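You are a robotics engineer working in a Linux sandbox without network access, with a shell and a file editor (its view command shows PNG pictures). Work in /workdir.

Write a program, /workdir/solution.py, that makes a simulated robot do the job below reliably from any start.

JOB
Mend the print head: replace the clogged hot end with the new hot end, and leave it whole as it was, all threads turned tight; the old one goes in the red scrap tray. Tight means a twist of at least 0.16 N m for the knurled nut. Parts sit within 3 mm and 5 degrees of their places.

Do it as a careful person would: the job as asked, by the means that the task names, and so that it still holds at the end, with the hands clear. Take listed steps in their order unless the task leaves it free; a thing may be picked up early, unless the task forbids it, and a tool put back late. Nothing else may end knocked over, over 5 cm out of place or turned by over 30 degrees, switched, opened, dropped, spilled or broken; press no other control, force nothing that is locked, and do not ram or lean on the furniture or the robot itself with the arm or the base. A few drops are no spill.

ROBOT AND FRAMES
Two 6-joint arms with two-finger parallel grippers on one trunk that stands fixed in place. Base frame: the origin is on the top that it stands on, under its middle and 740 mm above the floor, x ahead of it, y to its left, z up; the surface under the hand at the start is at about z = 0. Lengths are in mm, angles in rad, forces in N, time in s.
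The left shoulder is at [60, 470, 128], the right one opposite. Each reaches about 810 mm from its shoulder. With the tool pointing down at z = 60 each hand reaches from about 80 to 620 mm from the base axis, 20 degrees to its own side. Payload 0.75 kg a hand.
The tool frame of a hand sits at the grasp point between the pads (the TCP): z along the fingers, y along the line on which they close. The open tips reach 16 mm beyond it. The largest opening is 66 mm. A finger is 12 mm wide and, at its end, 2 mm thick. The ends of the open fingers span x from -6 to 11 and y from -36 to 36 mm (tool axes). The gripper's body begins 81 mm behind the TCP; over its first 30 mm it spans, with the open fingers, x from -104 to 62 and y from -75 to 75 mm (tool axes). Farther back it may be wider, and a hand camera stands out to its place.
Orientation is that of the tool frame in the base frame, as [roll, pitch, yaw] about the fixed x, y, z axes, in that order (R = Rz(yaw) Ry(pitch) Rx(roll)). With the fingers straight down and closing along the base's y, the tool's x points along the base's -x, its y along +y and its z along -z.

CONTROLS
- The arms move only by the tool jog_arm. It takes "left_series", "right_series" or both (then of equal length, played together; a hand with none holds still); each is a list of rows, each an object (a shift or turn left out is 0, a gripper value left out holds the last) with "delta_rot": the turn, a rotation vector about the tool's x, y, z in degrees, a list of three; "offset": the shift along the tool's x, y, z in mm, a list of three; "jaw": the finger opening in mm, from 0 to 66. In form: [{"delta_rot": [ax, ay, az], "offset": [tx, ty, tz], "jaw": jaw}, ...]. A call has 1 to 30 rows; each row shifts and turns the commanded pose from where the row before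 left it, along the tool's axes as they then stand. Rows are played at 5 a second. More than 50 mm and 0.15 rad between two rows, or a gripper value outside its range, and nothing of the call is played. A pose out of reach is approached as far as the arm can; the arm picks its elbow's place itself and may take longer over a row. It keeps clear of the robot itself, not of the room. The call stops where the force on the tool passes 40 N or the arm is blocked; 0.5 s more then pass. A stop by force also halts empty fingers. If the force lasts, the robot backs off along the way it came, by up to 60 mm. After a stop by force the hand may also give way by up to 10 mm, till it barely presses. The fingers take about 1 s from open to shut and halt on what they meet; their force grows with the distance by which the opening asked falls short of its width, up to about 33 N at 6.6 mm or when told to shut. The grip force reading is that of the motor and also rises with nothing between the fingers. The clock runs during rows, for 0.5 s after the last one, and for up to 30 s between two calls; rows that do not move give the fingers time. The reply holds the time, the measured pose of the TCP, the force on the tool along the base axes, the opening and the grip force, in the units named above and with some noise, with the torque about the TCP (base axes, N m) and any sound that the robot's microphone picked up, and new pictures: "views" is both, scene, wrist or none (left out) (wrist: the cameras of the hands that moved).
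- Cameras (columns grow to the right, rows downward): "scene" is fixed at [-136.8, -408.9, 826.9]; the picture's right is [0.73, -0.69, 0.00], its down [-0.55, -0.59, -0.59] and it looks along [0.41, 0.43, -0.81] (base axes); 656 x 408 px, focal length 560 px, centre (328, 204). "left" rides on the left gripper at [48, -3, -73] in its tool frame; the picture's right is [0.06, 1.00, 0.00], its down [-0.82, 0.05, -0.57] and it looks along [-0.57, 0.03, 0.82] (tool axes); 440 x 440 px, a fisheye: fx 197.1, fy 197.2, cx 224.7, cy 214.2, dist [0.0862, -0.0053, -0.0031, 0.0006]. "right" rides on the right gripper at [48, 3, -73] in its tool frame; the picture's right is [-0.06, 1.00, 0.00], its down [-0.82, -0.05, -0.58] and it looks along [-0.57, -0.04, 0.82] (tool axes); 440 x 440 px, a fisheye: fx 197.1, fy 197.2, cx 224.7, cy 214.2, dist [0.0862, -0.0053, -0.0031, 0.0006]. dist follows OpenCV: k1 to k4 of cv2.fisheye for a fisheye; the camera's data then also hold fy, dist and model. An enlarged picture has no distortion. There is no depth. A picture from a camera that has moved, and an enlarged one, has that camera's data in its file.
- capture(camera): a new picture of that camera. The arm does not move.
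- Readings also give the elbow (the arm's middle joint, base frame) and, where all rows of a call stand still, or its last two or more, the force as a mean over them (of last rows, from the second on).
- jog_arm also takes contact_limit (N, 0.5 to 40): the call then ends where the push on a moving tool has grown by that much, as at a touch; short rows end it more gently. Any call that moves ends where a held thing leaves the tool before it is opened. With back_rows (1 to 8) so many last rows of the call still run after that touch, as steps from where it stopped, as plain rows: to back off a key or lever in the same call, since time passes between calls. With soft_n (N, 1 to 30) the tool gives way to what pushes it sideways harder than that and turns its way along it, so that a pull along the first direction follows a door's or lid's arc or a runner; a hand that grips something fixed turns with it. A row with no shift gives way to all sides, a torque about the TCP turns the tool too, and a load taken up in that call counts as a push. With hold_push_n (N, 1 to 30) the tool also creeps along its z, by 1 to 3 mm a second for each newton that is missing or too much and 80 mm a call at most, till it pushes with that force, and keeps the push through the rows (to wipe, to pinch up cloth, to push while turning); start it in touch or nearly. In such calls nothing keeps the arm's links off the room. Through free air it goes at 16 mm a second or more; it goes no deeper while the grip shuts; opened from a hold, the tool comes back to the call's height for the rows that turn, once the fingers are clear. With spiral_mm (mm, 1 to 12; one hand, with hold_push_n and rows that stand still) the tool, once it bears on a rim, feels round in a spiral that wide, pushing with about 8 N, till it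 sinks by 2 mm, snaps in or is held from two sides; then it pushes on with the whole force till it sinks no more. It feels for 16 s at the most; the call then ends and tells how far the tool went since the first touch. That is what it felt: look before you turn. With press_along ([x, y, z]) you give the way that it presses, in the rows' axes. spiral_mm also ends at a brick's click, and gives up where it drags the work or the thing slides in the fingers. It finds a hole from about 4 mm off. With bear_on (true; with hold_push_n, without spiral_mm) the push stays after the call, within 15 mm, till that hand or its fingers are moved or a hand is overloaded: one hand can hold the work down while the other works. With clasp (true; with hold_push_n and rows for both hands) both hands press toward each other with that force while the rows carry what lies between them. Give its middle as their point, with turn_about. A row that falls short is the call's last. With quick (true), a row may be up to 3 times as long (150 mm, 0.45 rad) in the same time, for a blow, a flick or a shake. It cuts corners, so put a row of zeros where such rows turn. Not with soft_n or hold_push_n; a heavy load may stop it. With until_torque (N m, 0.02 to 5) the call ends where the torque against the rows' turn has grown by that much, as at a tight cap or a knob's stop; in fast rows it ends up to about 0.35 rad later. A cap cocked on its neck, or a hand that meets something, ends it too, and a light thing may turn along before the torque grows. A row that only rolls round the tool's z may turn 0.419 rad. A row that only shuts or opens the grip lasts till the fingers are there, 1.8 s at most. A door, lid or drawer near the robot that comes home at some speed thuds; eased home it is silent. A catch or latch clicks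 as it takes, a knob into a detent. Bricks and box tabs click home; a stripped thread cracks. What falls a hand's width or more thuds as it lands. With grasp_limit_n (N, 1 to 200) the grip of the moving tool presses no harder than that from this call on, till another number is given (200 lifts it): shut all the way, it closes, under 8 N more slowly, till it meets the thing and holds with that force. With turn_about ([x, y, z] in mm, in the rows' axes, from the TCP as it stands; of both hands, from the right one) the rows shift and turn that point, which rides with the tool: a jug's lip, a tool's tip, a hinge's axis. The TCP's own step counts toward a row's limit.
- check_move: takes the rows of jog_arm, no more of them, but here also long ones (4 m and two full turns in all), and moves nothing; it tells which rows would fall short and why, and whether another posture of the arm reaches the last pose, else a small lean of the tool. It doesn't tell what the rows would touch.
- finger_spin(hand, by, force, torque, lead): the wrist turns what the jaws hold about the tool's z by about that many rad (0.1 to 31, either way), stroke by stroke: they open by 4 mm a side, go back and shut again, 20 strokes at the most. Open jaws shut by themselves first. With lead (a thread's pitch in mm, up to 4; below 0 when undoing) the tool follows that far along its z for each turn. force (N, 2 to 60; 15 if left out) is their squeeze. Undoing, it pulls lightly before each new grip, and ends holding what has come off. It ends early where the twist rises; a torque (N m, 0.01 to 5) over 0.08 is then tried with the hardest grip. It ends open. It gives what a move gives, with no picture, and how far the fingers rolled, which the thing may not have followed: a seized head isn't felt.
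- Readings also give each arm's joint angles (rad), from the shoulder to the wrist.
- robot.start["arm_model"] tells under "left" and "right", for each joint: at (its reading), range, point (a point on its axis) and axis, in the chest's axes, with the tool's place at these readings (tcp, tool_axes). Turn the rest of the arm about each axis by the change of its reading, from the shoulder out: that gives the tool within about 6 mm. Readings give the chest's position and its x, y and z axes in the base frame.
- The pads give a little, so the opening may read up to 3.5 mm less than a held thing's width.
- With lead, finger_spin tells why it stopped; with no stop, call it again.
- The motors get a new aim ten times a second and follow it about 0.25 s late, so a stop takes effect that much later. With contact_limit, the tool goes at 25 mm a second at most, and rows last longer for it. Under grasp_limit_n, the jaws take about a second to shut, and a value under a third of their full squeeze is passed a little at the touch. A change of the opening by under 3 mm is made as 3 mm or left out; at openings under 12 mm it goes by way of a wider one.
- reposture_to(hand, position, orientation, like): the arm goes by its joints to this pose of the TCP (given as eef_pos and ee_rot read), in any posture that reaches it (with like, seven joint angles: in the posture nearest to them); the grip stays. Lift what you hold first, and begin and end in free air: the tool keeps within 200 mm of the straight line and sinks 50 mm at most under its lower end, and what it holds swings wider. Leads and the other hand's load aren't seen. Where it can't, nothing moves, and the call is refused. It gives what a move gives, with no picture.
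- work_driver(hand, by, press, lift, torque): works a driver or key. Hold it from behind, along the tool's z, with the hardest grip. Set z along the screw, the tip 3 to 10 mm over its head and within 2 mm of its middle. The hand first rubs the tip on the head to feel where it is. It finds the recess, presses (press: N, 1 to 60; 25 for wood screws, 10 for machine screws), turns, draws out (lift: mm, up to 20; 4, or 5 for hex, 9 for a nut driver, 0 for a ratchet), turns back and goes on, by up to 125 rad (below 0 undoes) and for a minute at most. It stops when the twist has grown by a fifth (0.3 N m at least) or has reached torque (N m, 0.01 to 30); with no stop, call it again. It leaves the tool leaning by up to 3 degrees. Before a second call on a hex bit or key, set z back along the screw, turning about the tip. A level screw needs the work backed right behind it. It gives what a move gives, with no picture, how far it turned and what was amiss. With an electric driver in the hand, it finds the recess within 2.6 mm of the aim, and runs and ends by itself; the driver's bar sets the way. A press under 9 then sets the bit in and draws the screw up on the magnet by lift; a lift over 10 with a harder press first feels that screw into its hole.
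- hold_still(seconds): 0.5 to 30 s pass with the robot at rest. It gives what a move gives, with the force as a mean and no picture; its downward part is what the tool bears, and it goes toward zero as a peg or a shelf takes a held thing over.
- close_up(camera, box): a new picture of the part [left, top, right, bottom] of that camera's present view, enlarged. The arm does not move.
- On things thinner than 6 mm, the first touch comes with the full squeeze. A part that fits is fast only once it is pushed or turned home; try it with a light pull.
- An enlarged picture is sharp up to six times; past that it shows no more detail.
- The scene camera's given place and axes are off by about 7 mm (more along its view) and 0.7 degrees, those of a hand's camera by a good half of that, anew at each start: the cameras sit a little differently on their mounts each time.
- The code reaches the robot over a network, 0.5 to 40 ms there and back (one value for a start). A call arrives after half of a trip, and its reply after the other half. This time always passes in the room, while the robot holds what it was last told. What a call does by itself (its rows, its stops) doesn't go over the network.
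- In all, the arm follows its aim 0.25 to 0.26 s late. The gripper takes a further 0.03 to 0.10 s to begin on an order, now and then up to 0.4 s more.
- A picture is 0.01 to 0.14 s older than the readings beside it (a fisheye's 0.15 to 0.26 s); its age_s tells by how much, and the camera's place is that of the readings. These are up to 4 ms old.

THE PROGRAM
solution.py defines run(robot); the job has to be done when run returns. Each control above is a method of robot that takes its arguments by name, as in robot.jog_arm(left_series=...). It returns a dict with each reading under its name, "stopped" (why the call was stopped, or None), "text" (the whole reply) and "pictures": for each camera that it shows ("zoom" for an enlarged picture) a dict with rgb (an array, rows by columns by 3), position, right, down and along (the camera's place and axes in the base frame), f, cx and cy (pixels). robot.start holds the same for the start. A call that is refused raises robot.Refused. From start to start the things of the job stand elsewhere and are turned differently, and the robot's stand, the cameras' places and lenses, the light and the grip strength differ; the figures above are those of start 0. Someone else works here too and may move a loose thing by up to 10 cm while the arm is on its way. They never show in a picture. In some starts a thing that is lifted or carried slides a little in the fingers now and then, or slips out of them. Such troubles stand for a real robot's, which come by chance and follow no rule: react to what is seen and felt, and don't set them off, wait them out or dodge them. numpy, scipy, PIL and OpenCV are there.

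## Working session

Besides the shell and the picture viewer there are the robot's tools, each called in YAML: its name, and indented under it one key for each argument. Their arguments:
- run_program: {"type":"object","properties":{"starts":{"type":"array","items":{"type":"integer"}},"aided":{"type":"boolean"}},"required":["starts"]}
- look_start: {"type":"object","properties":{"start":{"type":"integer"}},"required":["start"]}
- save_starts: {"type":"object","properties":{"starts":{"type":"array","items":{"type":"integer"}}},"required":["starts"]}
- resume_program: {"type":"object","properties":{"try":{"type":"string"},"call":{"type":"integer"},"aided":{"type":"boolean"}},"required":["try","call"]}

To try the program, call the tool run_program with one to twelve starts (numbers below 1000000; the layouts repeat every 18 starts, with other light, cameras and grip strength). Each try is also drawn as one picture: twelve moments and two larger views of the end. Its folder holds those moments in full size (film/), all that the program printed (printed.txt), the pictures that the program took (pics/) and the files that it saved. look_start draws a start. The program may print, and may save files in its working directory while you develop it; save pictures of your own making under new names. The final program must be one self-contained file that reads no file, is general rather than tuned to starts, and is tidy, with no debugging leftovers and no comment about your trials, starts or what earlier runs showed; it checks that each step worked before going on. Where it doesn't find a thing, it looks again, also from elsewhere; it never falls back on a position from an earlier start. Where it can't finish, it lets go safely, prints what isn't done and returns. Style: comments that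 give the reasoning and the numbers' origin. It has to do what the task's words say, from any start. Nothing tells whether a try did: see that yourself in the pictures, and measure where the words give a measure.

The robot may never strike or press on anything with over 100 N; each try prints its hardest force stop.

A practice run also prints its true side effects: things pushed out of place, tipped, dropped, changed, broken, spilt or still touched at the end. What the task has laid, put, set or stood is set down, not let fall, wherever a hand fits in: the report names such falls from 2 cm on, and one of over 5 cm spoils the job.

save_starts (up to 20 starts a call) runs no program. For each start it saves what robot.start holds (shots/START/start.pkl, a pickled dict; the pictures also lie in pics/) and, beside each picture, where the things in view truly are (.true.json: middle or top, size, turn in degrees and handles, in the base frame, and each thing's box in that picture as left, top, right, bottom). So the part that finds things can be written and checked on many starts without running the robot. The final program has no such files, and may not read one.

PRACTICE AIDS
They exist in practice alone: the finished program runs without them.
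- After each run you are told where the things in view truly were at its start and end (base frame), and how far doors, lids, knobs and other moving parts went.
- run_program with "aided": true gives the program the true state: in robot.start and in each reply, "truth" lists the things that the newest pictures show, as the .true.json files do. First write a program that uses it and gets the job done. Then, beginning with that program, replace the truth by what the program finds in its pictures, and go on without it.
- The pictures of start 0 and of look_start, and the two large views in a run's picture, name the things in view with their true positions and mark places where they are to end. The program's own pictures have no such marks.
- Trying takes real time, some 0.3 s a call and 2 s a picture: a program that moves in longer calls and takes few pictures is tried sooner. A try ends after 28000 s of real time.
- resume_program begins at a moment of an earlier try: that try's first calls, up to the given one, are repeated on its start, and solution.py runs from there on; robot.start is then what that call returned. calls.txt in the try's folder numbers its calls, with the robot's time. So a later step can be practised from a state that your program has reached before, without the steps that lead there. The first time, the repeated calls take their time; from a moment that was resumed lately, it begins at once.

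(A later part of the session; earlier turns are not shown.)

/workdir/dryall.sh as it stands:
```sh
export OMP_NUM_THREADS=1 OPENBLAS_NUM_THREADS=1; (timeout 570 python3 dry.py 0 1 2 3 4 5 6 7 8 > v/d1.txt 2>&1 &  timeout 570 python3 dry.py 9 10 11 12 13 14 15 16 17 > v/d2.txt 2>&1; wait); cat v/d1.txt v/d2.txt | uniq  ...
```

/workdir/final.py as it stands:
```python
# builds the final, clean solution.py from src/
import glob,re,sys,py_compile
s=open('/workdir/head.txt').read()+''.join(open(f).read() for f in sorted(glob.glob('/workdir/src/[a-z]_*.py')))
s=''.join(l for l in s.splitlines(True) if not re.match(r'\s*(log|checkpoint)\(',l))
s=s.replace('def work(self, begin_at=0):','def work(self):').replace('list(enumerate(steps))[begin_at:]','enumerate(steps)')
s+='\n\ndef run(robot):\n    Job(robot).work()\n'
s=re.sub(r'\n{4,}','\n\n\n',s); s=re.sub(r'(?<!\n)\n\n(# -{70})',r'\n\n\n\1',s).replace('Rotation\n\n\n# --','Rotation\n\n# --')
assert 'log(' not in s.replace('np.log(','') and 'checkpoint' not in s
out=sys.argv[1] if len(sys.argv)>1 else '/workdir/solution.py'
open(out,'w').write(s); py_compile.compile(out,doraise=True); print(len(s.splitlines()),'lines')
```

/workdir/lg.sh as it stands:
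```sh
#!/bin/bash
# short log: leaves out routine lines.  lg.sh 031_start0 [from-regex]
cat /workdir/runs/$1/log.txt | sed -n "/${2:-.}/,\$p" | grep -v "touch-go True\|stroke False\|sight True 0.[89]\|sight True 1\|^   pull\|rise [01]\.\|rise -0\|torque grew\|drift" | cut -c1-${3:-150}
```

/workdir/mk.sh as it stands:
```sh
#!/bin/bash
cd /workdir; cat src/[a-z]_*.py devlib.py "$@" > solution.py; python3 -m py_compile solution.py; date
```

```bash
cd /workdir; ./lg.sh 048_start47 . 170 | grep -v "sight" | tail -40
```

```text
  21 measure knurled nut 0.00 n0 [-0. -0.  0.  0.  0.  0.]
  33 measure knurled nut 0.48 n18 [-0.1 -0.4 -0.1  0.  -0.   2. ]
  38 measure knurled nut 0.49 n25 [-0.4 -0.1  0.2 -0.   0.   2.3]
  40 measure knurled nut 0.64 n29 [-0.   0.2 -0.1 -0.   0.  -0.8]
  55 measure knurled nut 0.50 n34 [ 0.   0.  -0.3  0.   0.  -0.5]
  60 measure knurled nut 0.32 n24 [ 1.   0.1 -0.2 -0.1 -0.1 -3.7]
  64 measure knurled nut 0.33 n32 [ 0.1 -0.   0.   0.   0.   0. ]
  66 measure knurled nut 0.31 n36 [-0.4  0.   0.1  0.  -0.   2.4]
  70 measure knurled nut 0.28 n33 [ 0.1  0.5 -0.   0.  -0.  -0.2]
  74 measure knurled nut 0.38 n30 [-0.4  0.1 -0.2  0.2  0.   2. ]
  76 measure knurled nut 0.29 n22 [ -0.2  -3.2   0.1   0.   -0.1 -17.7]
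PRINT 76 trying again: the knurled nut is not to be seen
  84 measure knurled nut 0.00 n0 [ 0. -0. -0.  0.  0.  0.]
  94 measure knurled nut 0.73 n16 [-0.3 -0.6 -0.1  0.  -0.   3.1]
  96 measure knurled nut 0.00 n0 [-0.  0.  0.  0.  0.  0.]
  101 measure knurled nut 0.61 n29 [-0.1 -0.  -0.1 -0.  -0.  -0.1]
  116 measure knurled nut 0.53 n34 [-0.1 -0.  -0.3  0.   0.1 -1. ]
  118 measure knurled nut 0.00 n0 [ 0.  0.  0. -0. -0.  0.]
  124 measure knurled nut 0.91 n72 [ 0.2  0.  -0.2 -0.  -0.  -0. ]
  128 measure knurled nut 0.94 n75 [-0.2 -0.   0.1  0.  -0.  -0. ]
  131 measure knurled nut 0.86 n129 [ 2.3 -1.  -0.3  0.3  0.  -0. ]
  133 measure knurled nut 0.86 n161 [ 0.1 -0.5 -1.6 -0.4 -0.3 -0. ]
  140 settle False 6 [ 0.2 -0.7  1.1]
  141 take right knurled nut w23.6 cost 2.2 at [  16. -352.   -2.]
  145 grip 0.87 0.91 0.98 0.99 0.99 n134 [-0.4  0.   0.1 -0.  -0.1  0. ]
  150 release knurled nut at [ 165.  -206.3   -3.1]
  151 measure knurled nut 0.78 n139 [ 0.7 -0.7 -1.3  0.3 -0.   0. ]
  154 measure knurled nut 0.71 n109 [-1.9  0.8 -1.3  0.3  0.7 -0. ]
  156 measure knurled nut 0.76 n150 [ 0.3 -0.1  0.8 -0.1 -0.7 -0. ]
  162 take right knurled nut w23.4 cost 0.0 at [ 164. -206.   -5.]
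  166 grip 0.84 0.85 0.93 0.91 0.90 n135 [ 0.  -0.  -0.1  0.   0.1  0. ]
  172 release knurled nut at [ 163.7 -179.7   -5.1]
  173 measure knurled nut 0.66 n120 [-0.1  0.  -0.2  0.1 -0.   0. ]
True
```

```bash
cd /workdir
bash dryall.sh 150 | awk '{print $1,$2,$3,$NF}' | tr '\n' ';'; cat full.py; ./mk.sh full.py
```

```text
0 OK 26s 2.0};1 OK 45s 2.0};2 OK 22s 2.0};3 OK 22s 2.0};4 OK 26s 2.0};5 OK 25s 2.0};6 OK 51s 2.0};7 OK 26s 2.0};8 OK 28s 2.0};9 OK 27s 2.0};10 OK 32s 2.0};11 OK 25s 2.0};12 OK 22s 2.0};13 OK 29s 2.0};14 OK 26s 2.0};15 OK 29s 2.0};16 OK 32s 2.0};17 OK 24s 2.0};def run2(robot):
    begin().work()
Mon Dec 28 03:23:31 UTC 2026
```

run_program:
  starts: [118,119,120,121,122,123,124,125,126,127,128,129]

```text
start 118: the program ran to its end; ended at 913 s after 581 calls; force stops 0; side effects: none; picture: runs/049_start118/film.png
truly, at the start (base frame, mm): new hot end middle [105.0, 9.0, 12.0], turned -167.0 degrees; extruder middle [198.0, -40.0, 94.0], turned -90.0 degrees; knurled nut middle [191.0, -12.0, 116.0], turned -90.0 degrees; knurled nut middle [191.0, -68.0, 116.0], turned -90.0 degrees; scrap top [206.0, -215.0, 4.0], turned -87.0 degrees; print head leaflet middle [446.0, -131.0, 133.0], turned -71.0 degrees; gearbox leaflet middle [574.0, 540.0, 133.0], turned -90.0 degrees; thumb nut middle [380.0, 412.0, 8.0], turned -90.0 degrees; sun gear middle [315.0, 415.0, 24.0], turned -72.0 degrees; red scrap tray middle [206.0, -215.0, 16.0], turned -87.0 degrees; large bearing middle [388.0, 350.0, 4.0], turned -83.0 degrees; thumb nut middle [316.0, 350.0, 8.0], turned -90.0 degrees; brass bush middle [254.0, 411.0, 11.0], turned -76.0 degrees; gearbox base middle [249.0, 540.0, 32.0], turned -90.0 degrees;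 brass bush middle [253.0, 350.0, 11.0], turned -109.0 degrees; thumb nut middle [387.0, 280.0, 8.0], turned -90.0 degrees
truly, at the end (base frame, mm): new hot end middle [191.0, -40.0, 55.0], turned 146.0 degrees; extruder middle [198.0, -40.0, 94.0], turned -90.0 degrees; knurled nut middle [191.0, -12.0, 116.0], turned 93.0 degrees; knurled nut middle [191.0, -68.0, 116.0], turned 92.0 degrees; clogged hot end middle [206.0, -205.0, 16.0], turned 148.0 degrees; scrap top [206.0, -212.0, 4.0], turned -86.0 degrees; gearbox leaflet middle [574.0, 540.0, 133.0], turned -90.0 degrees; sun gear middle [315.0, 415.0, 24.0], turned -72.0 degrees; large bearing middle [388.0, 350.0, 4.0], turned -83.0 degrees; thumb nut middle [316.0, 350.0, 8.0], turned -90.0 degrees; thumb nut middle [387.0, 280.0, 8.0], turned -90.0 degrees; brass bush middle [254.0, 411.0, 11.0], turned -76.0 degrees; brass bush middle [253.0, 350.0, 11.0], turned -109.0 degrees; spacer middle [321.0, 284.0, 6.0], turned -92.0 degrees; gearbox base middle [249.0, 540.0, 32.0], turned -90.0 degrees; planet gear middle [252.0, 286.0, 11.0], turned -77.0 degrees
trying again: the new hot end slipped out of the fingers
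nut tightened to 0.24 N m
nut tightened to 0.27 N m
the print head is mended

start 119: the program ran to its end; ended at 863 s after 544 calls; force stops 0; side effects: none; picture: runs/049_start119/film.png
truly, at the start (base frame, mm): new hot end middle [123.0, -15.0, 12.0], turned 82.0 degrees; extruder middle [248.0, -40.0, 94.0], turned -90.0 degrees; knurled nut middle [241.0, -12.0, 116.0], turned -90.0 degrees; knurled nut middle [241.0, -68.0, 116.0], turned -90.0 degrees; scrap top [256.0, -215.0, 4.0], turned -87.0 degrees; brass bush middle [304.0, 411.0, 11.0], turned -76.0 degrees; sun gear middle [365.0, 415.0, 24.0], turned -72.0 degrees; gearbox base middle [299.0, 540.0, 32.0], turned -90.0 degrees; large bearing middle [235.0, 415.0, 4.0], turned -97.0 degrees; red scrap tray middle [256.0, -215.0, 16.0], turned -87.0 degrees; brass bush middle [303.0, 350.0, 11.0], turned -109.0 degrees; brass bush middle [237.0, 350.0, 11.0], turned -109.0 degrees; thumb nut middle [366.0, 350.0, 8.0], turned -90.0 degrees; thumb nut middle [430.0, 412.0, 8.0], turned -90.0 degrees; print head leaflet middle [470.0, -82.0, 133.0], turned -98.0 degrees; planet gear middle [302.0, 286.0, 11.0], turned -77.0 degrees
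truly, at the end (base frame, mm): new hot end middle [241.0, -40.0, 55.0], turned 9.0 degrees; extruder middle [248.0, -40.0, 94.0], turned -90.0 degrees; knurled nut middle [241.0, -12.0, 116.0], turned 120.0 degrees; knurled nut middle [241.0, -68.0, 116.0], turned 101.0 degrees; clogged hot end middle [256.0, -205.0, 16.0], turned 151.0 degrees; scrap top [256.0, -215.0, 4.0], turned -87.0 degrees; sun gear middle [365.0, 415.0, 24.0], turned -72.0 degrees; brass bush middle [304.0, 411.0, 11.0], turned -76.0 degrees; thumb nut middle [366.0, 350.0, 8.0], turned -90.0 degrees; thumb nut middle [430.0, 412.0, 8.0], turned -90.0 degrees; brass bush middle [303.0, 350.0, 11.0], turned -109.0 degrees; large bearing middle [438.0, 350.0, 4.0], turned -83.0 degrees; large bearing middle [235.0, 415.0, 4.0], turned -97.0 degrees; gearbox base middle [299.0, 540.0, 32.0], turned -90.0 degrees; brass bush middle [237.0, 350.0, 11.0], turned -109.0 degrees; spacer middle [371.0, 284.0, 6.0], turned -92.0 degrees
nut tightened to 0.28 N m
nut tightened to 0.26 N m
the print head is mended

start 120: the program ran to its end; ended at 885 s after 599 calls; force stops 0; side effects: none; picture: runs/049_start120/film.png
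truly, at the start (base frame, mm): new hot end middle [377.0, -56.0, 12.0], turned -122.0 degrees; extruder middle [248.0, -90.0, 94.0], turned -90.0 degrees; knurled nut middle [241.0, -62.0, 116.0], turned -90.0 degrees; knurled nut middle [241.0, -118.0, 116.0], turned -90.0 degrees; scrap top [256.0, -265.0, 4.0], turned -87.0 degrees; gearbox base middle [299.0, 490.0, 32.0], turned -90.0 degrees; red scrap tray middle [256.0, -265.0, 16.0], turned -87.0 degrees; sun gear middle [365.0, 365.0, 24.0], turned -72.0 degrees; brass bush middle [304.0, 361.0, 11.0], turned -76.0 degrees; large bearing middle [235.0, 365.0, 4.0], turned -97.0 degrees; brass bush middle [303.0, 300.0, 11.0], turned -109.0 degrees; thumb nut middle [430.0, 362.0, 8.0], turned -90.0 degrees; brass bush middle [237.0, 300.0, 11.0], turned -109.0 degrees; thumb nut middle [366.0, 300.0, 8.0], turned -90.0 degrees; ring gear middle [278.0, 678.0, 14.0], turned -108.0 degrees; large bearing middle [438.0, 300.0, 4.0], turned -83.0 degrees
truly, at the end (base frame, mm): new hot end middle [241.0, -90.0, 55.0], turned 7.0 degrees; extruder middle [248.0, -90.0, 94.0], turned -90.0 degrees; knurled nut middle [241.0, -62.0, 116.0], turned 116.0 degrees; knurled nut middle [241.0, -118.0, 116.0], turned 107.0 degrees; clogged hot end middle [251.0, -258.0, 16.0], turned 170.0 degrees; scrap top [256.0, -265.0, 4.0], turned -87.0 degrees; sun gear middle [365.0, 365.0, 24.0], turned -72.0 degrees; brass bush middle [304.0, 361.0, 11.0], turned -76.0 degrees; gearbox base middle [299.0, 490.0, 32.0], turned -90.0 degrees; thumb nut middle [430.0, 362.0, 8.0], turned -90.0 degrees; thumb nut middle [366.0, 300.0, 8.0], turned -90.0 degrees; brass bush middle [303.0, 300.0, 11.0], turned -109.0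 degrees; large bearing middle [235.0, 365.0, 4.0], turned -97.0 degrees; large bearing middle [438.0, 300.0, 4.0], turned -83.0 degrees; brass bush middle [237.0, 300.0, 11.0], turned -109.0 degrees; gearbox leaflet middle [625.0, 490.0, 133.0], turned -90.0 degrees
nut tightened to 0.25 N m
nut tightened to 0.24 N m
the print head is mended

start 121: the program ran to its end; ended at 932 s after 581 calls; force stops 0; side effects: none; picture: runs/049_start121/film.png
truly, at the start (base frame, mm): new hot end middle [269.0, 71.0, 12.0], turned -38.0 degrees; extruder middle [198.0, -40.0, 94.0], turned -90.0 degrees; knurled nut middle [191.0, -12.0, 116.0], turned -90.0 degrees; knurled nut middle [191.0, -68.0, 116.0], turned -90.0 degrees; scrap top [206.0, -215.0, 4.0], turned -87.0 degrees; print head leaflet middle [459.0, -122.0, 133.0], turned -79.0 degrees; spacer middle [322.0, 217.0, 6.0], turned -101.0 degrees; spacer middle [253.0, 217.0, 6.0], turned -99.0 degrees; crank middle [388.0, 209.0, 16.0], turned -82.0 degrees; planet gear middle [184.0, 221.0, 11.0], turned -73.0 degrees; red scrap tray middle [206.0, -215.0, 16.0], turned -87.0 degrees; planet gear middle [252.0, 286.0, 11.0], turned -77.0 degrees; spacer middle [321.0, 284.0, 6.0], turned -92.0 degrees; thumb nut middle [387.0, 280.0, 8.0], turned -90.0 degrees; planet gear middle [189.0, 287.0, 11.0], turned -115.0 degrees; brass bush middle [253.0, 350.0, 11.0], turned -109.0 degrees
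truly, at the end (base frame, mm): new hot end middle [191.0, -40.0, 55.0], turned 167.0 degrees; extruder middle [198.0, -40.0, 94.0], turned -90.0 degrees; knurled nut middle [191.0, -12.0, 116.0], turned 95.0 degrees; knurled nut middle [191.0, -68.0, 116.0], turned 99.0 degrees; clogged hot end middle [207.0, -207.0, 16.0], turned 49.0 degrees; scrap top [206.0, -215.0, 4.0], turned -87.0 degrees; gearbox leaflet middle [575.0, 540.0, 133.0], turned -90.0 degrees; sun gear middle [315.0, 415.0, 24.0], turned -72.0 degrees; large bearing middle [388.0, 350.0, 4.0], turned -83.0 degrees; thumb nut middle [316.0, 350.0, 8.0], turned -90.0 degrees; thumb nut middle [387.0, 280.0, 8.0], turned -90.0 degrees; brass bush middle [255.0, 411.0, 11.0], turned -76.0 degrees; spacer middle [321.0, 284.0, 6.0], turned -92.0 degrees; brass bush middle [253.0, 350.0, 11.0], turned -109.0 degrees; gearbox base middle [249.0, 540.0, 32.0], turned -90.0 degrees; planet gear middle [252.0, 286.0, 11.0], turned -77.0 degrees
nut tightened to 0.21 N m
nut tightened to 0.22 N m
the print head is mended

start 122: the program ran to its end; ended at 902 s after 574 calls; force stops 0; side effects: none; picture: runs/049_start122/film.png
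truly, at the start (base frame, mm): new hot end middle [263.0, 144.0, 12.0], turned -126.0 degrees; extruder middle [198.0, -40.0, 94.0], turned -90.0 degrees; knurled nut middle [191.0, -12.0, 116.0], turned -90.0 degrees; knurled nut middle [191.0, -68.0, 116.0], turned -90.0 degrees; scrap top [214.0, -161.0, 4.0], turned 3.0 degrees; print head leaflet middle [416.0, -71.0, 133.0], turned -90.0 degrees; red scrap tray middle [214.0, -161.0, 16.0], turned 3.0 degrees; spacer middle [253.0, 218.0, 6.0], turned -99.0 degrees; spacer middle [322.0, 217.0, 6.0], turned -101.0 degrees; crank middle [388.0, 209.0, 16.0], turned -82.0 degrees; planet gear middle [184.0, 221.0, 11.0], turned -72.0 degrees; planet gear middle [252.0, 286.0, 11.0], turned -77.0 degrees; spacer middle [321.0, 284.0, 6.0], turned -92.0 degrees; planet gear middle [189.0, 287.0, 11.0], turned -115.0 degrees; thumb nut middle [387.0, 280.0, 8.0], turned -90.0 degrees; brass bush middle [253.0, 350.0, 11.0], turned -109.0 degrees
truly, at the end (base frame, mm): new hot end middle [191.0, -40.0, 55.0], turned 13.0 degrees; extruder middle [198.0, -40.0, 94.0], turned -90.0 degrees; knurled nut middle [191.0, -12.0, 116.0], turned 95.0 degrees; knurled nut middle [191.0, -68.0, 116.0], turned 94.0 degrees; clogged hot end middle [223.0, -161.0, 16.0], turned -55.0 degrees; scrap top [214.0, -161.0, 4.0], turned 3.0 degrees; sun gear middle [315.0, 415.0, 24.0], turned -72.0 degrees; thumb nut middle [380.0, 412.0, 8.0], turned -90.0 degrees; thumb nut middle [316.0, 350.0, 8.0], turned -90.0 degrees; large bearing middle [388.0, 350.0, 4.0], turned -83.0 degrees; gearbox leaflet middle [574.0, 540.0, 133.0], turned -90.0 degrees; brass bush middle [254.0, 411.0, 11.0], turned -76.0 degrees; brass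 bush middle [253.0, 350.0, 11.0], turned -109.0 degrees; thumb nut middle [387.0, 280.0, 8.0], turned -90.0 degrees; spacer middle [321.0, 284.0, 6.0], turned -92.0 degrees; gearbox base middle [249.0, 540.0, 32.0], turned -90.0 degrees
nut tightened to 0.29 N m
nut tightened to 0.30 N m
the print head is mended

start 123: the program ran to its end; ended at 1018 s after 661 calls; force stops 0; side effects: none; picture: runs/049_start123/film.png
truly, at the start (base frame, mm): new hot end middle [260.0, 76.0, 12.0], turned -35.0 degrees; extruder middle [198.0, -40.0, 94.0], turned -90.0 degrees; knurled nut middle [191.0, -12.0, 116.0], turned -90.0 degrees; knurled nut middle [191.0, -68.0, 116.0], turned -90.0 degrees; scrap top [206.0, -215.0, 4.0], turned -87.0 degrees; print head leaflet middle [415.0, -137.0, 133.0], turned -89.0 degrees; red scrap tray middle [206.0, -215.0, 16.0], turned -87.0 degrees; spacer middle [322.0, 217.0, 6.0], turned -101.0 degrees; spacer middle [253.0, 217.0, 6.0], turned -99.0 degrees; crank middle [388.0, 209.0, 16.0], turned -82.0 degrees; planet gear middle [184.0, 221.0, 11.0], turned -73.0 degrees; planet gear middle [252.0, 286.0, 11.0], turned -77.0 degrees; spacer middle [321.0, 284.0, 6.0], turned -92.0 degrees; thumb nut middle [387.0, 280.0, 8.0], turned -90.0 degrees; planet gear middle [189.0, 287.0, 11.0], turned -115.0 degrees; brass bush middle [253.0, 350.0, 11.0], turned -109.0 degrees
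truly, at the end (base frame, mm): new hot end middle [191.0, -40.0, 55.0], turned 11.0 degrees; extruder middle [198.0, -40.0, 94.0], turned -90.0 degrees; knurled nut middle [191.0, -12.0, 116.0], turned -16.0 degrees; knurled nut middle [191.0, -68.0, 116.0], turned 50.0 degrees; clogged hot end middle [199.0, -209.0, 16.0], turned -175.0 degrees; scrap top [206.0, -215.0, 4.0], turned -87.0 degrees; sun gear middle [315.0, 415.0, 24.0], turned -72.0 degrees; thumb nut middle [381.0, 412.0, 8.0], turned -90.0 degrees; gearbox leaflet middle [575.0, 540.0, 133.0], turned -90.0 degrees; brass bush middle [253.0, 350.0, 11.0], turned -109.0 degrees; thumb nut middle [387.0, 280.0, 8.0], turned -90.0 degrees; gearbox base middle [249.0, 540.0, 32.0], turned -90.0 degrees; planet gear middle [252.0, 286.0, 11.0], turned -77.0 degrees; large bearing middle [185.0, 415.0, 4.0], turned -97.0 degrees; brass bush middle [187.0, 350.0, 11.0], turned -109.0 degrees; print head leaflet middle [415.0, -137.0, 133.0], turned -89.0 degrees
nut tightened to 0.25 N m
nut tightened to 0.25 N m
the print head is mended

start 124: the program ran to its end; ended at 1045 s after 676 calls; force stops 0; side effects: none; picture: runs/049_start124/film.png
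truly, at the start (base frame, mm): new hot end middle [320.0, -92.0, 17.0], turned -89.0 degrees; extruder middle [248.0, -90.0, 94.0], turned -90.0 degrees; knurled nut middle [241.0, -62.0, 116.0], turned -90.0 degrees; knurled nut middle [241.0, -118.0, 116.0], turned -90.0 degrees; scrap top [256.0, -265.0, 4.0], turned -87.0 degrees; gearbox base middle [299.0, 490.0, 32.0], turned -90.0 degrees; print head leaflet middle [469.0, -189.0, 133.0], turned -93.0 degrees; red scrap tray middle [256.0, -265.0, 16.0], turned -87.0 degrees; sun gear middle [365.0, 365.0, 24.0], turned -72.0 degrees; brass bush middle [304.0, 361.0, 11.0], turned -76.0 degrees; large bearing middle [235.0, 365.0, 4.0], turned -97.0 degrees; brass bush middle [303.0, 300.0, 11.0], turned -109.0 degrees; thumb nut middle [430.0, 362.0, 8.0], turned -90.0 degrees; brass bush middle [237.0, 300.0, 11.0], turned -109.0 degrees; thumb nut middle [366.0, 300.0, 8.0], turned -90.0 degrees; ring gear middle [278.0, 678.0, 14.0], turned -108.0 degrees
truly, at the end (base frame, mm): new hot end middle [241.0, -90.0, 55.0], turned 16.0 degrees; extruder middle [248.0, -90.0, 94.0], turned -90.0 degrees; knurled nut middle [241.0, -62.0, 116.0], turned 109.0 degrees; knurled nut middle [241.0, -118.0, 116.0], turned 100.0 degrees; clogged hot end middle [264.0, -256.0, 16.0], turned 15.0 degrees; scrap top [256.0, -265.0, 4.0], turned -87.0 degrees; sun gear middle [365.0, 365.0, 24.0], turned -72.0 degrees; thumb nut middle [430.0, 362.0, 8.0], turned -90.0 degrees; print head leaflet middle [469.0, -189.0, 133.0], turned -93.0 degrees; thumb nut middle [366.0, 300.0, 8.0], turned -90.0 degrees; brass bush middle [303.0, 300.0, 11.0], turned -109.0 degrees; large bearing middle [235.0, 365.0, 4.0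], turned -97.0 degrees; large bearing middle [438.0, 300.0, 4.0], turned -83.0 degrees; gearbox leaflet middle [625.0, 490.0, 133.0], turned -90.0 degrees; red scrap tray middle [256.0, -265.0, 16.0], turned -87.0 degrees; spacer middle [371.0, 234.0, 6.0], turned -92.0 degrees
nut tightened to 0.24 N m
nut tightened to 0.20 N m
the print head is mended

start 125: the program ran to its end; ended at 899 s after 582 calls; force stops 0; side effects: none; picture: runs/049_start125/film.png
truly, at the start (base frame, mm): new hot end middle [130.0, -18.0, 12.0], turned -41.0 degrees; extruder middle [248.0, -40.0, 94.0], turned -90.0 degrees; knurled nut middle [241.0, -12.0, 116.0], turned -90.0 degrees; knurled nut middle [241.0, -68.0, 116.0], turned -90.0 degrees; scrap top [256.0, -215.0, 4.0], turned -87.0 degrees; print head leaflet middle [436.0, -155.0, 133.0], turned -86.0 degrees; sun gear middle [365.0, 415.0, 24.0], turned -72.0 degrees; thumb nut middle [431.0, 412.0, 8.0], turned -90.0 degrees; red scrap tray middle [256.0, -215.0, 16.0], turned -87.0 degrees; brass bush middle [305.0, 411.0, 11.0], turned -76.0 degrees; gearbox base middle [299.0, 540.0, 32.0], turned -90.0 degrees; thumb nut middle [366.0, 350.0, 8.0], turned -90.0 degrees; large bearing middle [438.0, 350.0, 4.0], turned -83.0 degrees; gearbox leaflet middle [625.0, 540.0, 133.0], turned -90.0 degrees; brass bush middle [303.0, 350.0, 11.0], turned -109.0 degrees; large bearing middle [235.0, 415.0, 4.0], turned -97.0 degrees
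truly, at the end (base frame, mm): new hot end middle [241.0, -40.0, 55.0], turned -156.0 degrees; extruder middle [248.0, -40.0, 94.0], turned -90.0 degrees; knurled nut middle [241.0, -12.0, 116.0], turned 95.0 degrees; knurled nut middle [241.0, -68.0, 116.0], turned 104.0 degrees; clogged hot end middle [261.0, -209.0, 16.0], turned 13.0 degrees; scrap top [256.0, -215.0, 4.0], turned -87.0 degrees; sun gear middle [365.0, 415.0, 24.0], turned -72.0 degrees; brass bush middle [305.0, 411.0, 11.0], turned -76.0 degrees; brass bush middle [303.0, 350.0, 11.0], turned -109.0 degrees; large bearing middle [438.0, 350.0, 4.0], turned -83.0 degrees; gearbox base middle [299.0, 540.0, 32.0], turned -90.0 degrees; large bearing middle [235.0, 415.0, 4.0], turned -97.0 degrees; brass bush middle [237.0, 350.0, 11.0], turned -109.0 degrees; spacer middle [371.0, 284.0, 6.0], turned -92.0 degrees; planet gear middle [302.0, 286.0, 11.0], turned -77.0 degrees; print head leaflet middle [436.0, -155.0, 133.0], turned -86.0 degrees
nut tightened to 0.25 N m
nut tightened to 0.22 N m
the print head is mended

start 126: the program ran to its end; ended at 839 s after 549 calls; force stops 0; side effects: none; picture: runs/049_start126/film.png
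truly, at the start (base frame, mm): new hot end middle [278.0, 55.0, 12.0], turned 71.0 degrees; extruder middle [198.0, -40.0, 94.0], turned -90.0 degrees; knurled nut middle [191.0, -12.0, 116.0], turned -90.0 degrees; knurled nut middle [191.0, -68.0, 116.0], turned -90.0 degrees; scrap top [206.0, -215.0, 4.0], turned -87.0 degrees; print head leaflet middle [499.0, -132.0, 133.0], turned -99.0 degrees; red scrap tray middle [206.0, -215.0, 16.0], turned -87.0 degrees; spacer middle [322.0, 217.0, 6.0], turned -101.0 degrees; spacer middle [253.0, 217.0, 6.0], turned -99.0 degrees; crank middle [388.0, 209.0, 16.0], turned -82.0 degrees; planet gear middle [184.0, 221.0, 11.0], turned -73.0 degrees; planet gear middle [252.0, 286.0, 11.0], turned -77.0 degrees; spacer middle [321.0, 284.0, 6.0], turned -92.0 degrees; thumb nut middle [387.0, 280.0, 8.0], turned -90.0 degrees; planet gear middle [189.0, 287.0, 11.0], turned -115.0 degrees; brass bush middle [253.0, 350.0, 11.0], turned -109.0 degrees
truly, at the end (base frame, mm): new hot end middle [191.0, -40.0, 55.0], turned 1.0 degrees; extruder middle [198.0, -40.0, 94.0], turned -90.0 degrees; knurled nut middle [191.0, -12.0, 116.0], turned 87.0 degrees; knurled nut middle [191.0, -68.0, 116.0], turned 88.0 degrees; clogged hot end middle [204.0, -207.0, 16.0], turned 166.0 degrees; scrap top [206.0, -215.0, 4.0], turned -87.0 degrees; thumb nut middle [381.0, 412.0, 8.0], turned -90.0 degrees; gearbox leaflet middle [575.0, 540.0, 133.0], turned -90.0 degrees; large bearing middle [388.0, 350.0, 4.0], turned -83.0 degrees; thumb nut middle [316.0, 350.0, 8.0], turned -90.0 degrees; thumb nut middle [387.0, 280.0, 8.0], turned -90.0 degrees; spacer middle [321.0, 284.0, 6.0], turned -92.0 degrees; planet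 gear middle [252.0, 286.0, 11.0], turned -77.0 degrees; crank middle [388.0, 209.0, 16.0], turned -82.0 degrees; spacer middle [322.0, 217.0, 6.0], turned -101.0 degrees; print head leaflet middle [499.0, -132.0, 133.0], turned -99.0 degrees
nut tightened to 0.39 N m
nut tightened to 0.27 N m
the print head is mended

start 127: the program ran to its end; ended at 944 s after 603 calls; force stops 0; side effects: none; picture: runs/049_start127/film.png
truly, at the start (base frame, mm): new hot end middle [260.0, 49.0, 12.0], turned 128.0 degrees; extruder middle [248.0, -40.0, 94.0], turned -90.0 degrees; knurled nut middle [241.0, -12.0, 116.0], turned -90.0 degrees; knurled nut middle [241.0, -68.0, 116.0], turned -90.0 degrees; scrap top [256.0, -215.0, 4.0], turned -87.0 degrees; red scrap tray middle [256.0, -215.0, 16.0], turned -87.0 degrees; spacer middle [303.0, 217.0, 6.0], turned -99.0 degrees; planet gear middle [234.0, 221.0, 11.0], turned -73.0 degrees; spacer middle [372.0, 217.0, 6.0], turned -101.0 degrees; crank middle [438.0, 209.0, 16.0], turned -82.0 degrees; planet gear middle [302.0, 286.0, 11.0], turned -77.0 degrees; planet gear middle [239.0, 287.0, 11.0], turned -115.0 degrees; print head leaflet middle [566.0, -91.0, 133.0], turned -103.0 degrees; spacer middle [371.0, 284.0, 6.0], turned -92.0 degrees; thumb nut middle [437.0, 280.0, 8.0], turned -90.0 degrees; brass bush middle [303.0, 350.0, 11.0], turned -109.0 degrees
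truly, at the end (base frame, mm): new hot end middle [241.0, -40.0, 55.0], turned -119.0 degrees; extruder middle [248.0, -40.0, 94.0], turned -90.0 degrees; knurled nut middle [241.0, -12.0, 116.0], turned -157.0 degrees; knurled nut middle [241.0, -68.0, 116.0], turned 79.0 degrees; clogged hot end middle [259.0, -207.0, 16.0], turned 34.0 degrees; scrap top [256.0, -215.0, 4.0], turned -87.0 degrees; sun gear middle [365.0, 415.0, 24.0], turned -72.0 degrees; thumb nut middle [431.0, 412.0, 8.0], turned -90.0 degrees; thumb nut middle [366.0, 350.0, 8.0], turned -90.0 degrees; large bearing middle [438.0, 350.0, 4.0], turned -83.0 degrees; brass bush middle [305.0, 411.0, 11.0], turned -76.0 degrees; brass bush middle [303.0, 350.0, 11.0], turned -109.0 degrees; gearbox leaflet middle [625.0, 540.0, 133.0], turned -90.0 degrees; thumb nut middle [437.0, 280.0, 8.0], turned -90.0 degrees; spacer middle [371.0, 284.0, 6.0], turned -92.0 degrees; gearbox base middle [299.0, 540.0, 32.0], turned -90.0 degrees
nut tightened to 0.35 N m
nut tightened to 0.37 N m
the print head is mended

start 128: the program ran to its end; ended at 842 s after 529 calls; force stops 0; side effects: none; picture: runs/049_start128/film.png
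truly, at the start (base frame, mm): new hot end middle [117.0, 96.0, 12.0], turned -8.0 degrees; extruder middle [248.0, -40.0, 94.0], turned -90.0 degrees; knurled nut middle [241.0, -12.0, 116.0], turned -90.0 degrees; knurled nut middle [241.0, -68.0, 116.0], turned -90.0 degrees; scrap top [256.0, -215.0, 4.0], turned -87.0 degrees; red scrap tray middle [256.0, -215.0, 16.0], turned -87.0 degrees; print head leaflet middle [501.0, -161.0, 133.0], turned -102.0 degrees; spacer middle [303.0, 217.0, 6.0], turned -99.0 degrees; planet gear middle [234.0, 221.0, 11.0], turned -73.0 degrees; spacer middle [372.0, 217.0, 6.0], turned -101.0 degrees; crank middle [438.0, 209.0, 16.0], turned -82.0 degrees; planet gear middle [302.0, 286.0, 11.0], turned -77.0 degrees; planet gear middle [239.0, 287.0, 11.0], turned -115.0 degrees; spacer middle [371.0, 284.0, 6.0], turned -92.0 degrees; thumb nut middle [437.0, 280.0, 8.0], turned -90.0 degrees; brass bush middle [303.0, 350.0, 11.0], turned -109.0 degrees
truly, at the end (base frame, mm): new hot end middle [241.0, -40.0, 55.0], turned 22.0 degrees; extruder middle [248.0, -40.0, 94.0], turned -90.0 degrees; knurled nut middle [241.0, -12.0, 116.0], turned 93.0 degrees; knurled nut middle [241.0, -68.0, 116.0], turned 92.0 degrees; clogged hot end middle [254.0, -207.0, 16.0], turned 151.0 degrees; scrap top [256.0, -215.0, 4.0], turned -87.0 degrees; sun gear middle [365.0, 415.0, 24.0], turned -72.0 degrees; brass bush middle [305.0, 411.0, 11.0], turned -76.0 degrees; thumb nut middle [431.0, 412.0, 8.0], turned -90.0 degrees; thumb nut middle [366.0, 350.0, 8.0], turned -90.0 degrees; brass bush middle [303.0, 350.0, 11.0], turned -109.0 degrees; large bearing middle [438.0, 350.0, 4.0], turned -83.0 degrees; gearbox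 base middle [299.0, 540.0, 32.0], turned -90.0 degrees; large bearing middle [235.0, 415.0, 4.0], turned -97.0 degrees; brass bush middle [237.0, 350.0, 11.0], turned -109.0 degrees; spacer middle [371.0, 284.0, 6.0], turned -92.0 degrees
nut tightened to 0.30 N m
nut tightened to 0.24 N m
the print head is mended

start 129: the program ran to its end; ended at 942 s after 596 calls; force stops 0; side effects: none; picture: runs/049_start129/film.png
truly, at the start (base frame, mm): new hot end middle [286.0, 130.0, 12.0], turned 145.0 degrees; extruder middle [248.0, -40.0, 94.0], turned -90.0 degrees; knurled nut middle [241.0, -12.0, 116.0], turned -90.0 degrees; knurled nut middle [241.0, -68.0, 116.0], turned -90.0 degrees; scrap top [256.0, -215.0, 4.0], turned -87.0 degrees; print head leaflet middle [460.0, -51.0, 133.0], turned -92.0 degrees; red scrap tray middle [256.0, -215.0, 16.0], turned -87.0 degrees; spacer middle [303.0, 217.0, 6.0], turned -99.0 degrees; planet gear middle [234.0, 221.0, 11.0], turned -73.0 degrees; spacer middle [372.0, 217.0, 6.0], turned -101.0 degrees; crank middle [438.0, 209.0, 16.0], turned -82.0 degrees; planet gear middle [302.0, 286.0, 11.0], turned -77.0 degrees; planet gear middle [239.0, 287.0, 11.0], turned -115.0 degrees; spacer middle [371.0, 284.0, 6.0], turned -92.0 degrees; thumb nut middle [437.0, 280.0, 8.0], turned -90.0 degrees; brass bush middle [303.0, 350.0, 11.0], turned -109.0 degrees
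truly, at the end (base frame, mm): new hot end middle [241.0, -40.0, 55.0], turned 9.0 degrees; extruder middle [248.0, -40.0, 94.0], turned -90.0 degrees; knurled nut middle [241.0, -12.0, 116.0], turned 98.0 degrees; knurled nut middle [241.0, -68.0, 116.0], turned 106.0 degrees; clogged hot end middle [255.0, -206.0, 16.0], turned 151.0 degrees; scrap top [256.0, -215.0, 4.0], turned -87.0 degrees; sun gear middle [365.0, 415.0, 24.0], turned -72.0 degrees; brass bush middle [305.0, 411.0, 11.0], turned -76.0 degrees; thumb nut middle [431.0, 412.0, 8.0], turned -90.0 degrees; thumb nut middle [366.0, 350.0, 8.0], turned -90.0 degrees; brass bush middle [303.0, 350.0, 11.0], turned -109.0 degrees; large bearing middle [438.0, 350.0, 4.0], turned -83.0 degrees; gearbox base middle [299.0, 540.0, 32.0], turned -90.0 degrees; large bearing middle [235.0, 415.0, 4.0], turned -97.0 degrees; brass bush middle [237.0, 350.0, 11.0], turned -109.0 degrees; planet gear middle [302.0, 286.0, 11.0], turned -77.0 degrees
nut tightened to 0.21 N m
nut tightened to 0.23 N m
the print head is mended
```

```bash
cd /workdir
cp -r src src_v049; grep -c SHORT runs/049_*/log.txt | tr '\n' ' ' | sed 's/runs.049_start//g; s/.log.txt//g'; echo; grep SHORT runs/049_*/log.txt | cut -c15-220 | head -8; grep -h SOUND runs/04[1-9]_*/log.txt | sed 's/.*heard//' | sort | uniq -c; grep "SOUND\|sight False\|settle False\|STOP" runs/049_*/log.txt | grep -v "as was asked\|amount asked" | awk '{print $1,$3,$4}' | sed 's/runs.049_start//; s/.log.txt//' | sort | uniq -c | awk '{printf "%s %s %s x%s; ",$2,$3,$4,$1}'; echo; ./lg.sh 049_start118 "== s5" 130 | head -32 | grep -v "sight\|measure"
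```

```text
118:0 119:0 120:0 121:0 122:0 123:0 124:0 125:0 126:0 127:0 128:0 129:0 
     21 : thud']
      3 : thud, thud']
      2 : thud, thud, thud']
118: 245 stopped x1; 118: settle False x2; 118: sight False x4; 119: sight False x1; 120: settle False x11; 121: settle False x5; 121: sight False x6; 122: settle False x4; 122: sight False x1; 123: settle False x9; 123: sight False x3; 124: settle False x5; 125: settle False x3; 125: sight False x2; 126: settle False x4; 126: sight False x1; 127: settle False x7; 127: sight False x2; 128: settle False x1; 128: sight False x2; 129: settle False x4; 129: sight False x2; 
== s5 call 215 t 353
  226 take right new hot end w20.5 cost 2.0 at [86. 23. 13.]
  230 grip 0.85 0.85 0.84 0.90 0.86 n130 [ 0.1 -0.1 -0.1 -0.  -0.1  0.1]
  234 release new hot end at [ 235.7 -352.7   13.7]
  242 take right new hot end w14.6 cost 0.0 at [ 237. -353.   13.]
  244 grip 0.80 0.80 0.80 0.46 0.49 n76 [ 0.1 -0.3 -0.2  0.1  0.4 -0.3]
PRINT 245 trying again: the new hot end slipped out of the fingers
  262 take right new hot end w14.6 cost 0.0 at [ 339. -427.   13.]
  264 grip 0.44 0.81 0.80 0.60 0.81 n130 [ 2.8 -0.1  0.7  0.1  0.4 -0.2]
  268 grip 0.59 0.67 0.86 0.85 0.47 n75 [-0.4  0.1  1.7 -0.1 -3.   0.3]
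  271 grip 0.75 0.72 0.73 0.73 0.70 n97 [-0.  -0.  -0.1 -0.   0.1 -0. ]
   sink 25.8: 24.4 [1.5 3.2 4. ]
   sink 18.6: 17.5 [1.2 5.  3.6]
   sink 11.4: 10.8 [2.2 4.4 3.9]
   sink 4.2: 3.4 [0.3 3.4 3.1]
   sink -3.0: 0.5 [-0.7  2.5  7.5]
  288 release new hot end at [182.2 -39.   76.5]
== s6 call 291 t 501
```

```bash
cd /workdir && python3 final.py && grep -n -i "trial\|\bstarts\b\|earlier\|\bruns\b\|seen so far\|debug\|truth\|todo\|open(\|pickle" solution.py; python3 -m pyflakes solution.py 2>&1 | head; awk 'length>130' solution.py | wc -l; sed -n 1,42p src/b_models.py; sed -n 1,75p src/c_vision.py
```

```text
2201 lines
510:        starts = best((slide(view, solids, guess @ twist(six), others, 42) for six in strewn), 5)
511:        fits += [fit(view, solids, guess, doubt, others, reaches=(8, 5, 3, 3), start=start.place) for start in starts]
python3.13: No module named pyflakes
7

# ---------------------------------------------------------------------------
# The parts, as measured on enlarged pictures from all sides. The print head's
# frame lies on the table under the hot end's axis, x toward the rail.
# ---------------------------------------------------------------------------

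# Colours as they look beside a table of grey level 140.
COLOUR = dict(table=(140, 140, 140), wood=(165, 135, 95), label=(205, 205, 205), teal=(35, 95, 90),
              orange=(200, 90, 28), red=(160, 40, 40), blue=(45, 75, 140), brass=(190, 135, 50),
              metal=(185, 185, 185), shiny=(160, 160, 160),
              grey=(110, 110, 112), burnt=(60, 50, 42), black=(35, 35, 35), finger=(38, 38, 38))
# How far (mm) teeth and fins make an outline stray from its model's.
ROUGH = dict(orange=0.5)
PIXEL_MIDDLE = 0.5
FISHEYE_RADIUS = 228
ALONG_X = turn("y", 90)

FRAME = [block("wood", (-45, 62), (-65, 65), (0, 12), 6),
         block("label", (-41.5, -30.5), (-42, 42), (11, 12.2)),
         block("teal", (-22, 22), (-39, 39), (38, 76), 4),
         block("black", (-30, -22), (-16.4, 16.4), (40.5, 74.5)),
         block("black", (34, 54), (20, 40), (12, 70)),
         block("black", (34, 54), (-40, -20), (12, 70)),
         block("metal", (28, 34), (-56, 56), (48, 62))]
DECK = 76.0
EXTRUDER = [block("black", (-19, 19), (-39, 39), (0, 18.5), 4),
            block("teal", (-19, 19), (-39, 39), (18.5, 33), 4),
            rod("black", 15.4, (19, 31.7), shift(z=17) @ ALONG_X),
            rod("metal", 15.4, (31.7, 35.2), shift(z=17) @ ALONG_X),
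            rod("metal", 9.6, (-21, -19), shift(z=20.2) @ ALONG_X),
            rod("brass", 4.2, (33, 37), traced=False)]
# A nut's outline alone would fit it tilted either way; its hole tells which.
NUT = [rod("brass", 6.8, (0.1, 5)), rod("orange", 12.1, (5, 14.9)), rod("burnt", 2.7, (0, 0.1)), rod("burnt", 2.7, (14.9, 15))]
# A hot end's frame lies under its flange, z toward the neck.
HOT_END = [rod("brass", (1, 3.7), (-59, -55.8)), rod("brass", 3.7, (-55.8, -52.6), traced=False),
           rod("blue", (5.3, 7.5), (-52.6, -50)), rod("blue", 7.5, (-50, -36.2)),
           rod("black", 7.1, (-36.2, -35.7), traced=False), rod("shiny", 2.2, (-36, -29.8), traced=False),
           rod("shiny", 11, (-29.8, 0)), rod("shiny", 14, (0, 3.2)), rod("shiny", 8, (3.2, 15.8)),
           rod("shiny", (8, 6.8), (15.8, 17))]
CLOGGED = [rod("black", (1.5, 7.3), (-58.5, -52.5)), rod("black", 7.3, (-52.5, -36)), rod("burnt", 11, (-29.8, 0)),
           rod("shiny", 14, (0, 3)), rod("burnt", 12.5, (3, 3.3)), rod("burnt", 8, (3.3, 14)), rod("shiny", (8, 7), (14, 17))]
RIM = np.array([(65, 45), (60, 50), (-60, 50), (-65, 45), (-65, -45), (-60, -50), (60, -50), (65, -45)])

# ---------------------------------------------------------------------------
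# Seeing: a part's pose is found by laying its model's outline on the picture.
# ---------------------------------------------------------------------------


def tone(rgb):
    """Brightness, red-green and yellow-blue of colours, as logarithms: a step
    between two materials then stays the same under any exposure or cast. The
    12 grey levels that are added keep the grain of black things small."""
    r, g, b = np.moveaxis(np.log(np.asarray(rgb, np.float32) + 12), -1, 0)
    return np.stack([0.5 * (r + g + b) / 3, r - g, (r + g) / 2 - b], -1)


class View:
    """One picture, with the means to go between its pixels and camera rays."""

    def __init__(self, picture):
        self.rgb = np.ascontiguousarray(picture["rgb"])
        self.size = np.array(self.rgb.shape[1::-1])
        self.focal = np.array([picture["f"], picture.get("fy", picture["f"])])
        self.centre = np.array([picture["cx"], picture["cy"]]) - PIXEL_MIDDLE
        self.dist = picture["dist"] if picture.get("model") == "fisheye" else None
        axes = np.array([picture["right"], picture["down"], picture["along"]], float).T
        self.told = pose(Rotation.from_matrix(axes).as_matrix(), picture["position"])
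        self.smooth = cv2.GaussianBlur(self.rgb.astype(np.float32), (0, 0), 0.8)
        self.tones = tone(self.smooth)

    def bend(self, angle):
        return angle * np.polyval([*self.dist[::-1], 1.0], angle ** 2)

    def pixels(self, points):
        points = np.asarray(points, float)
        flat, deep = points[..., :2], points[..., 2:]
        if self.dist is None:
            return flat / np.maximum(deep, 1e-3) * self.focal + self.centre
        off = np.linalg.norm(flat, axis=-1, keepdims=True) + 1e-9
        return flat / off * self.bend(np.minimum(np.arctan2(off, deep), 1.6)) * self.focal + self.centre

    def rays(self, pixels):
        flat = (np.asarray(pixels, float) - self.centre) / self.focal
        off = np.linalg.norm(flat, axis=-1, keepdims=True) + 1e-9
        if self.dist is None:
            angle = np.arctan(off)
        else:
            table = np.linspace(0, 1.6, 400)
            angle = np.interp(off, self.bend(table), table)
        return np.concatenate([flat / off * np.sin(angle), np.cos(angle)], -1)

    def holds(self, pixels, margin=0):
        inside = np.all((pixels >= margin) & (pixels <= self.size - 1 - margin), -1)
        if self.dist is not None:
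            inside &= np.linalg.norm(pixels - self.centre, axis=-1) < FISHEYE_RADIUS - margin
        return inside

    def coloured(self, stuff):
        """The pixels of a material's hue, within 17 degrees and at least half
        as strong, after taking off the cast that the grey things show. Black
        is what has under half of their brightness."""
        chroma = self.tones[..., 1:]
        grey = (np.linalg.norm(chroma, axis=2) < 0.35) & (self.smooth.min(2) > 45)
        if not grey.any():
            return grey
        if stuff == "black":
            return self.smooth.max(2) < 0.5 * np.median(self.smooth[grey])
        chroma = chroma - np.median(chroma[grey], 0)
        wanted = tone(COLOUR[stuff])[1:]
        part = chroma @ unit(wanted)
        return (part > 0.45 * np.linalg.norm(wanted)) & (part > 0.956 * np.linalg.norm(chroma, axis=2))

    def on_level(self, camera, pixels, height):
        """Where the rays of pixels meet the level plane at a height."""
        rays = self.rays(pixels) @ camera[:3, :3].T
        return camera[:3, 3] + rays * (height - camera[2, 3]) / np.minimum(rays[..., 2:], -0.02)
```

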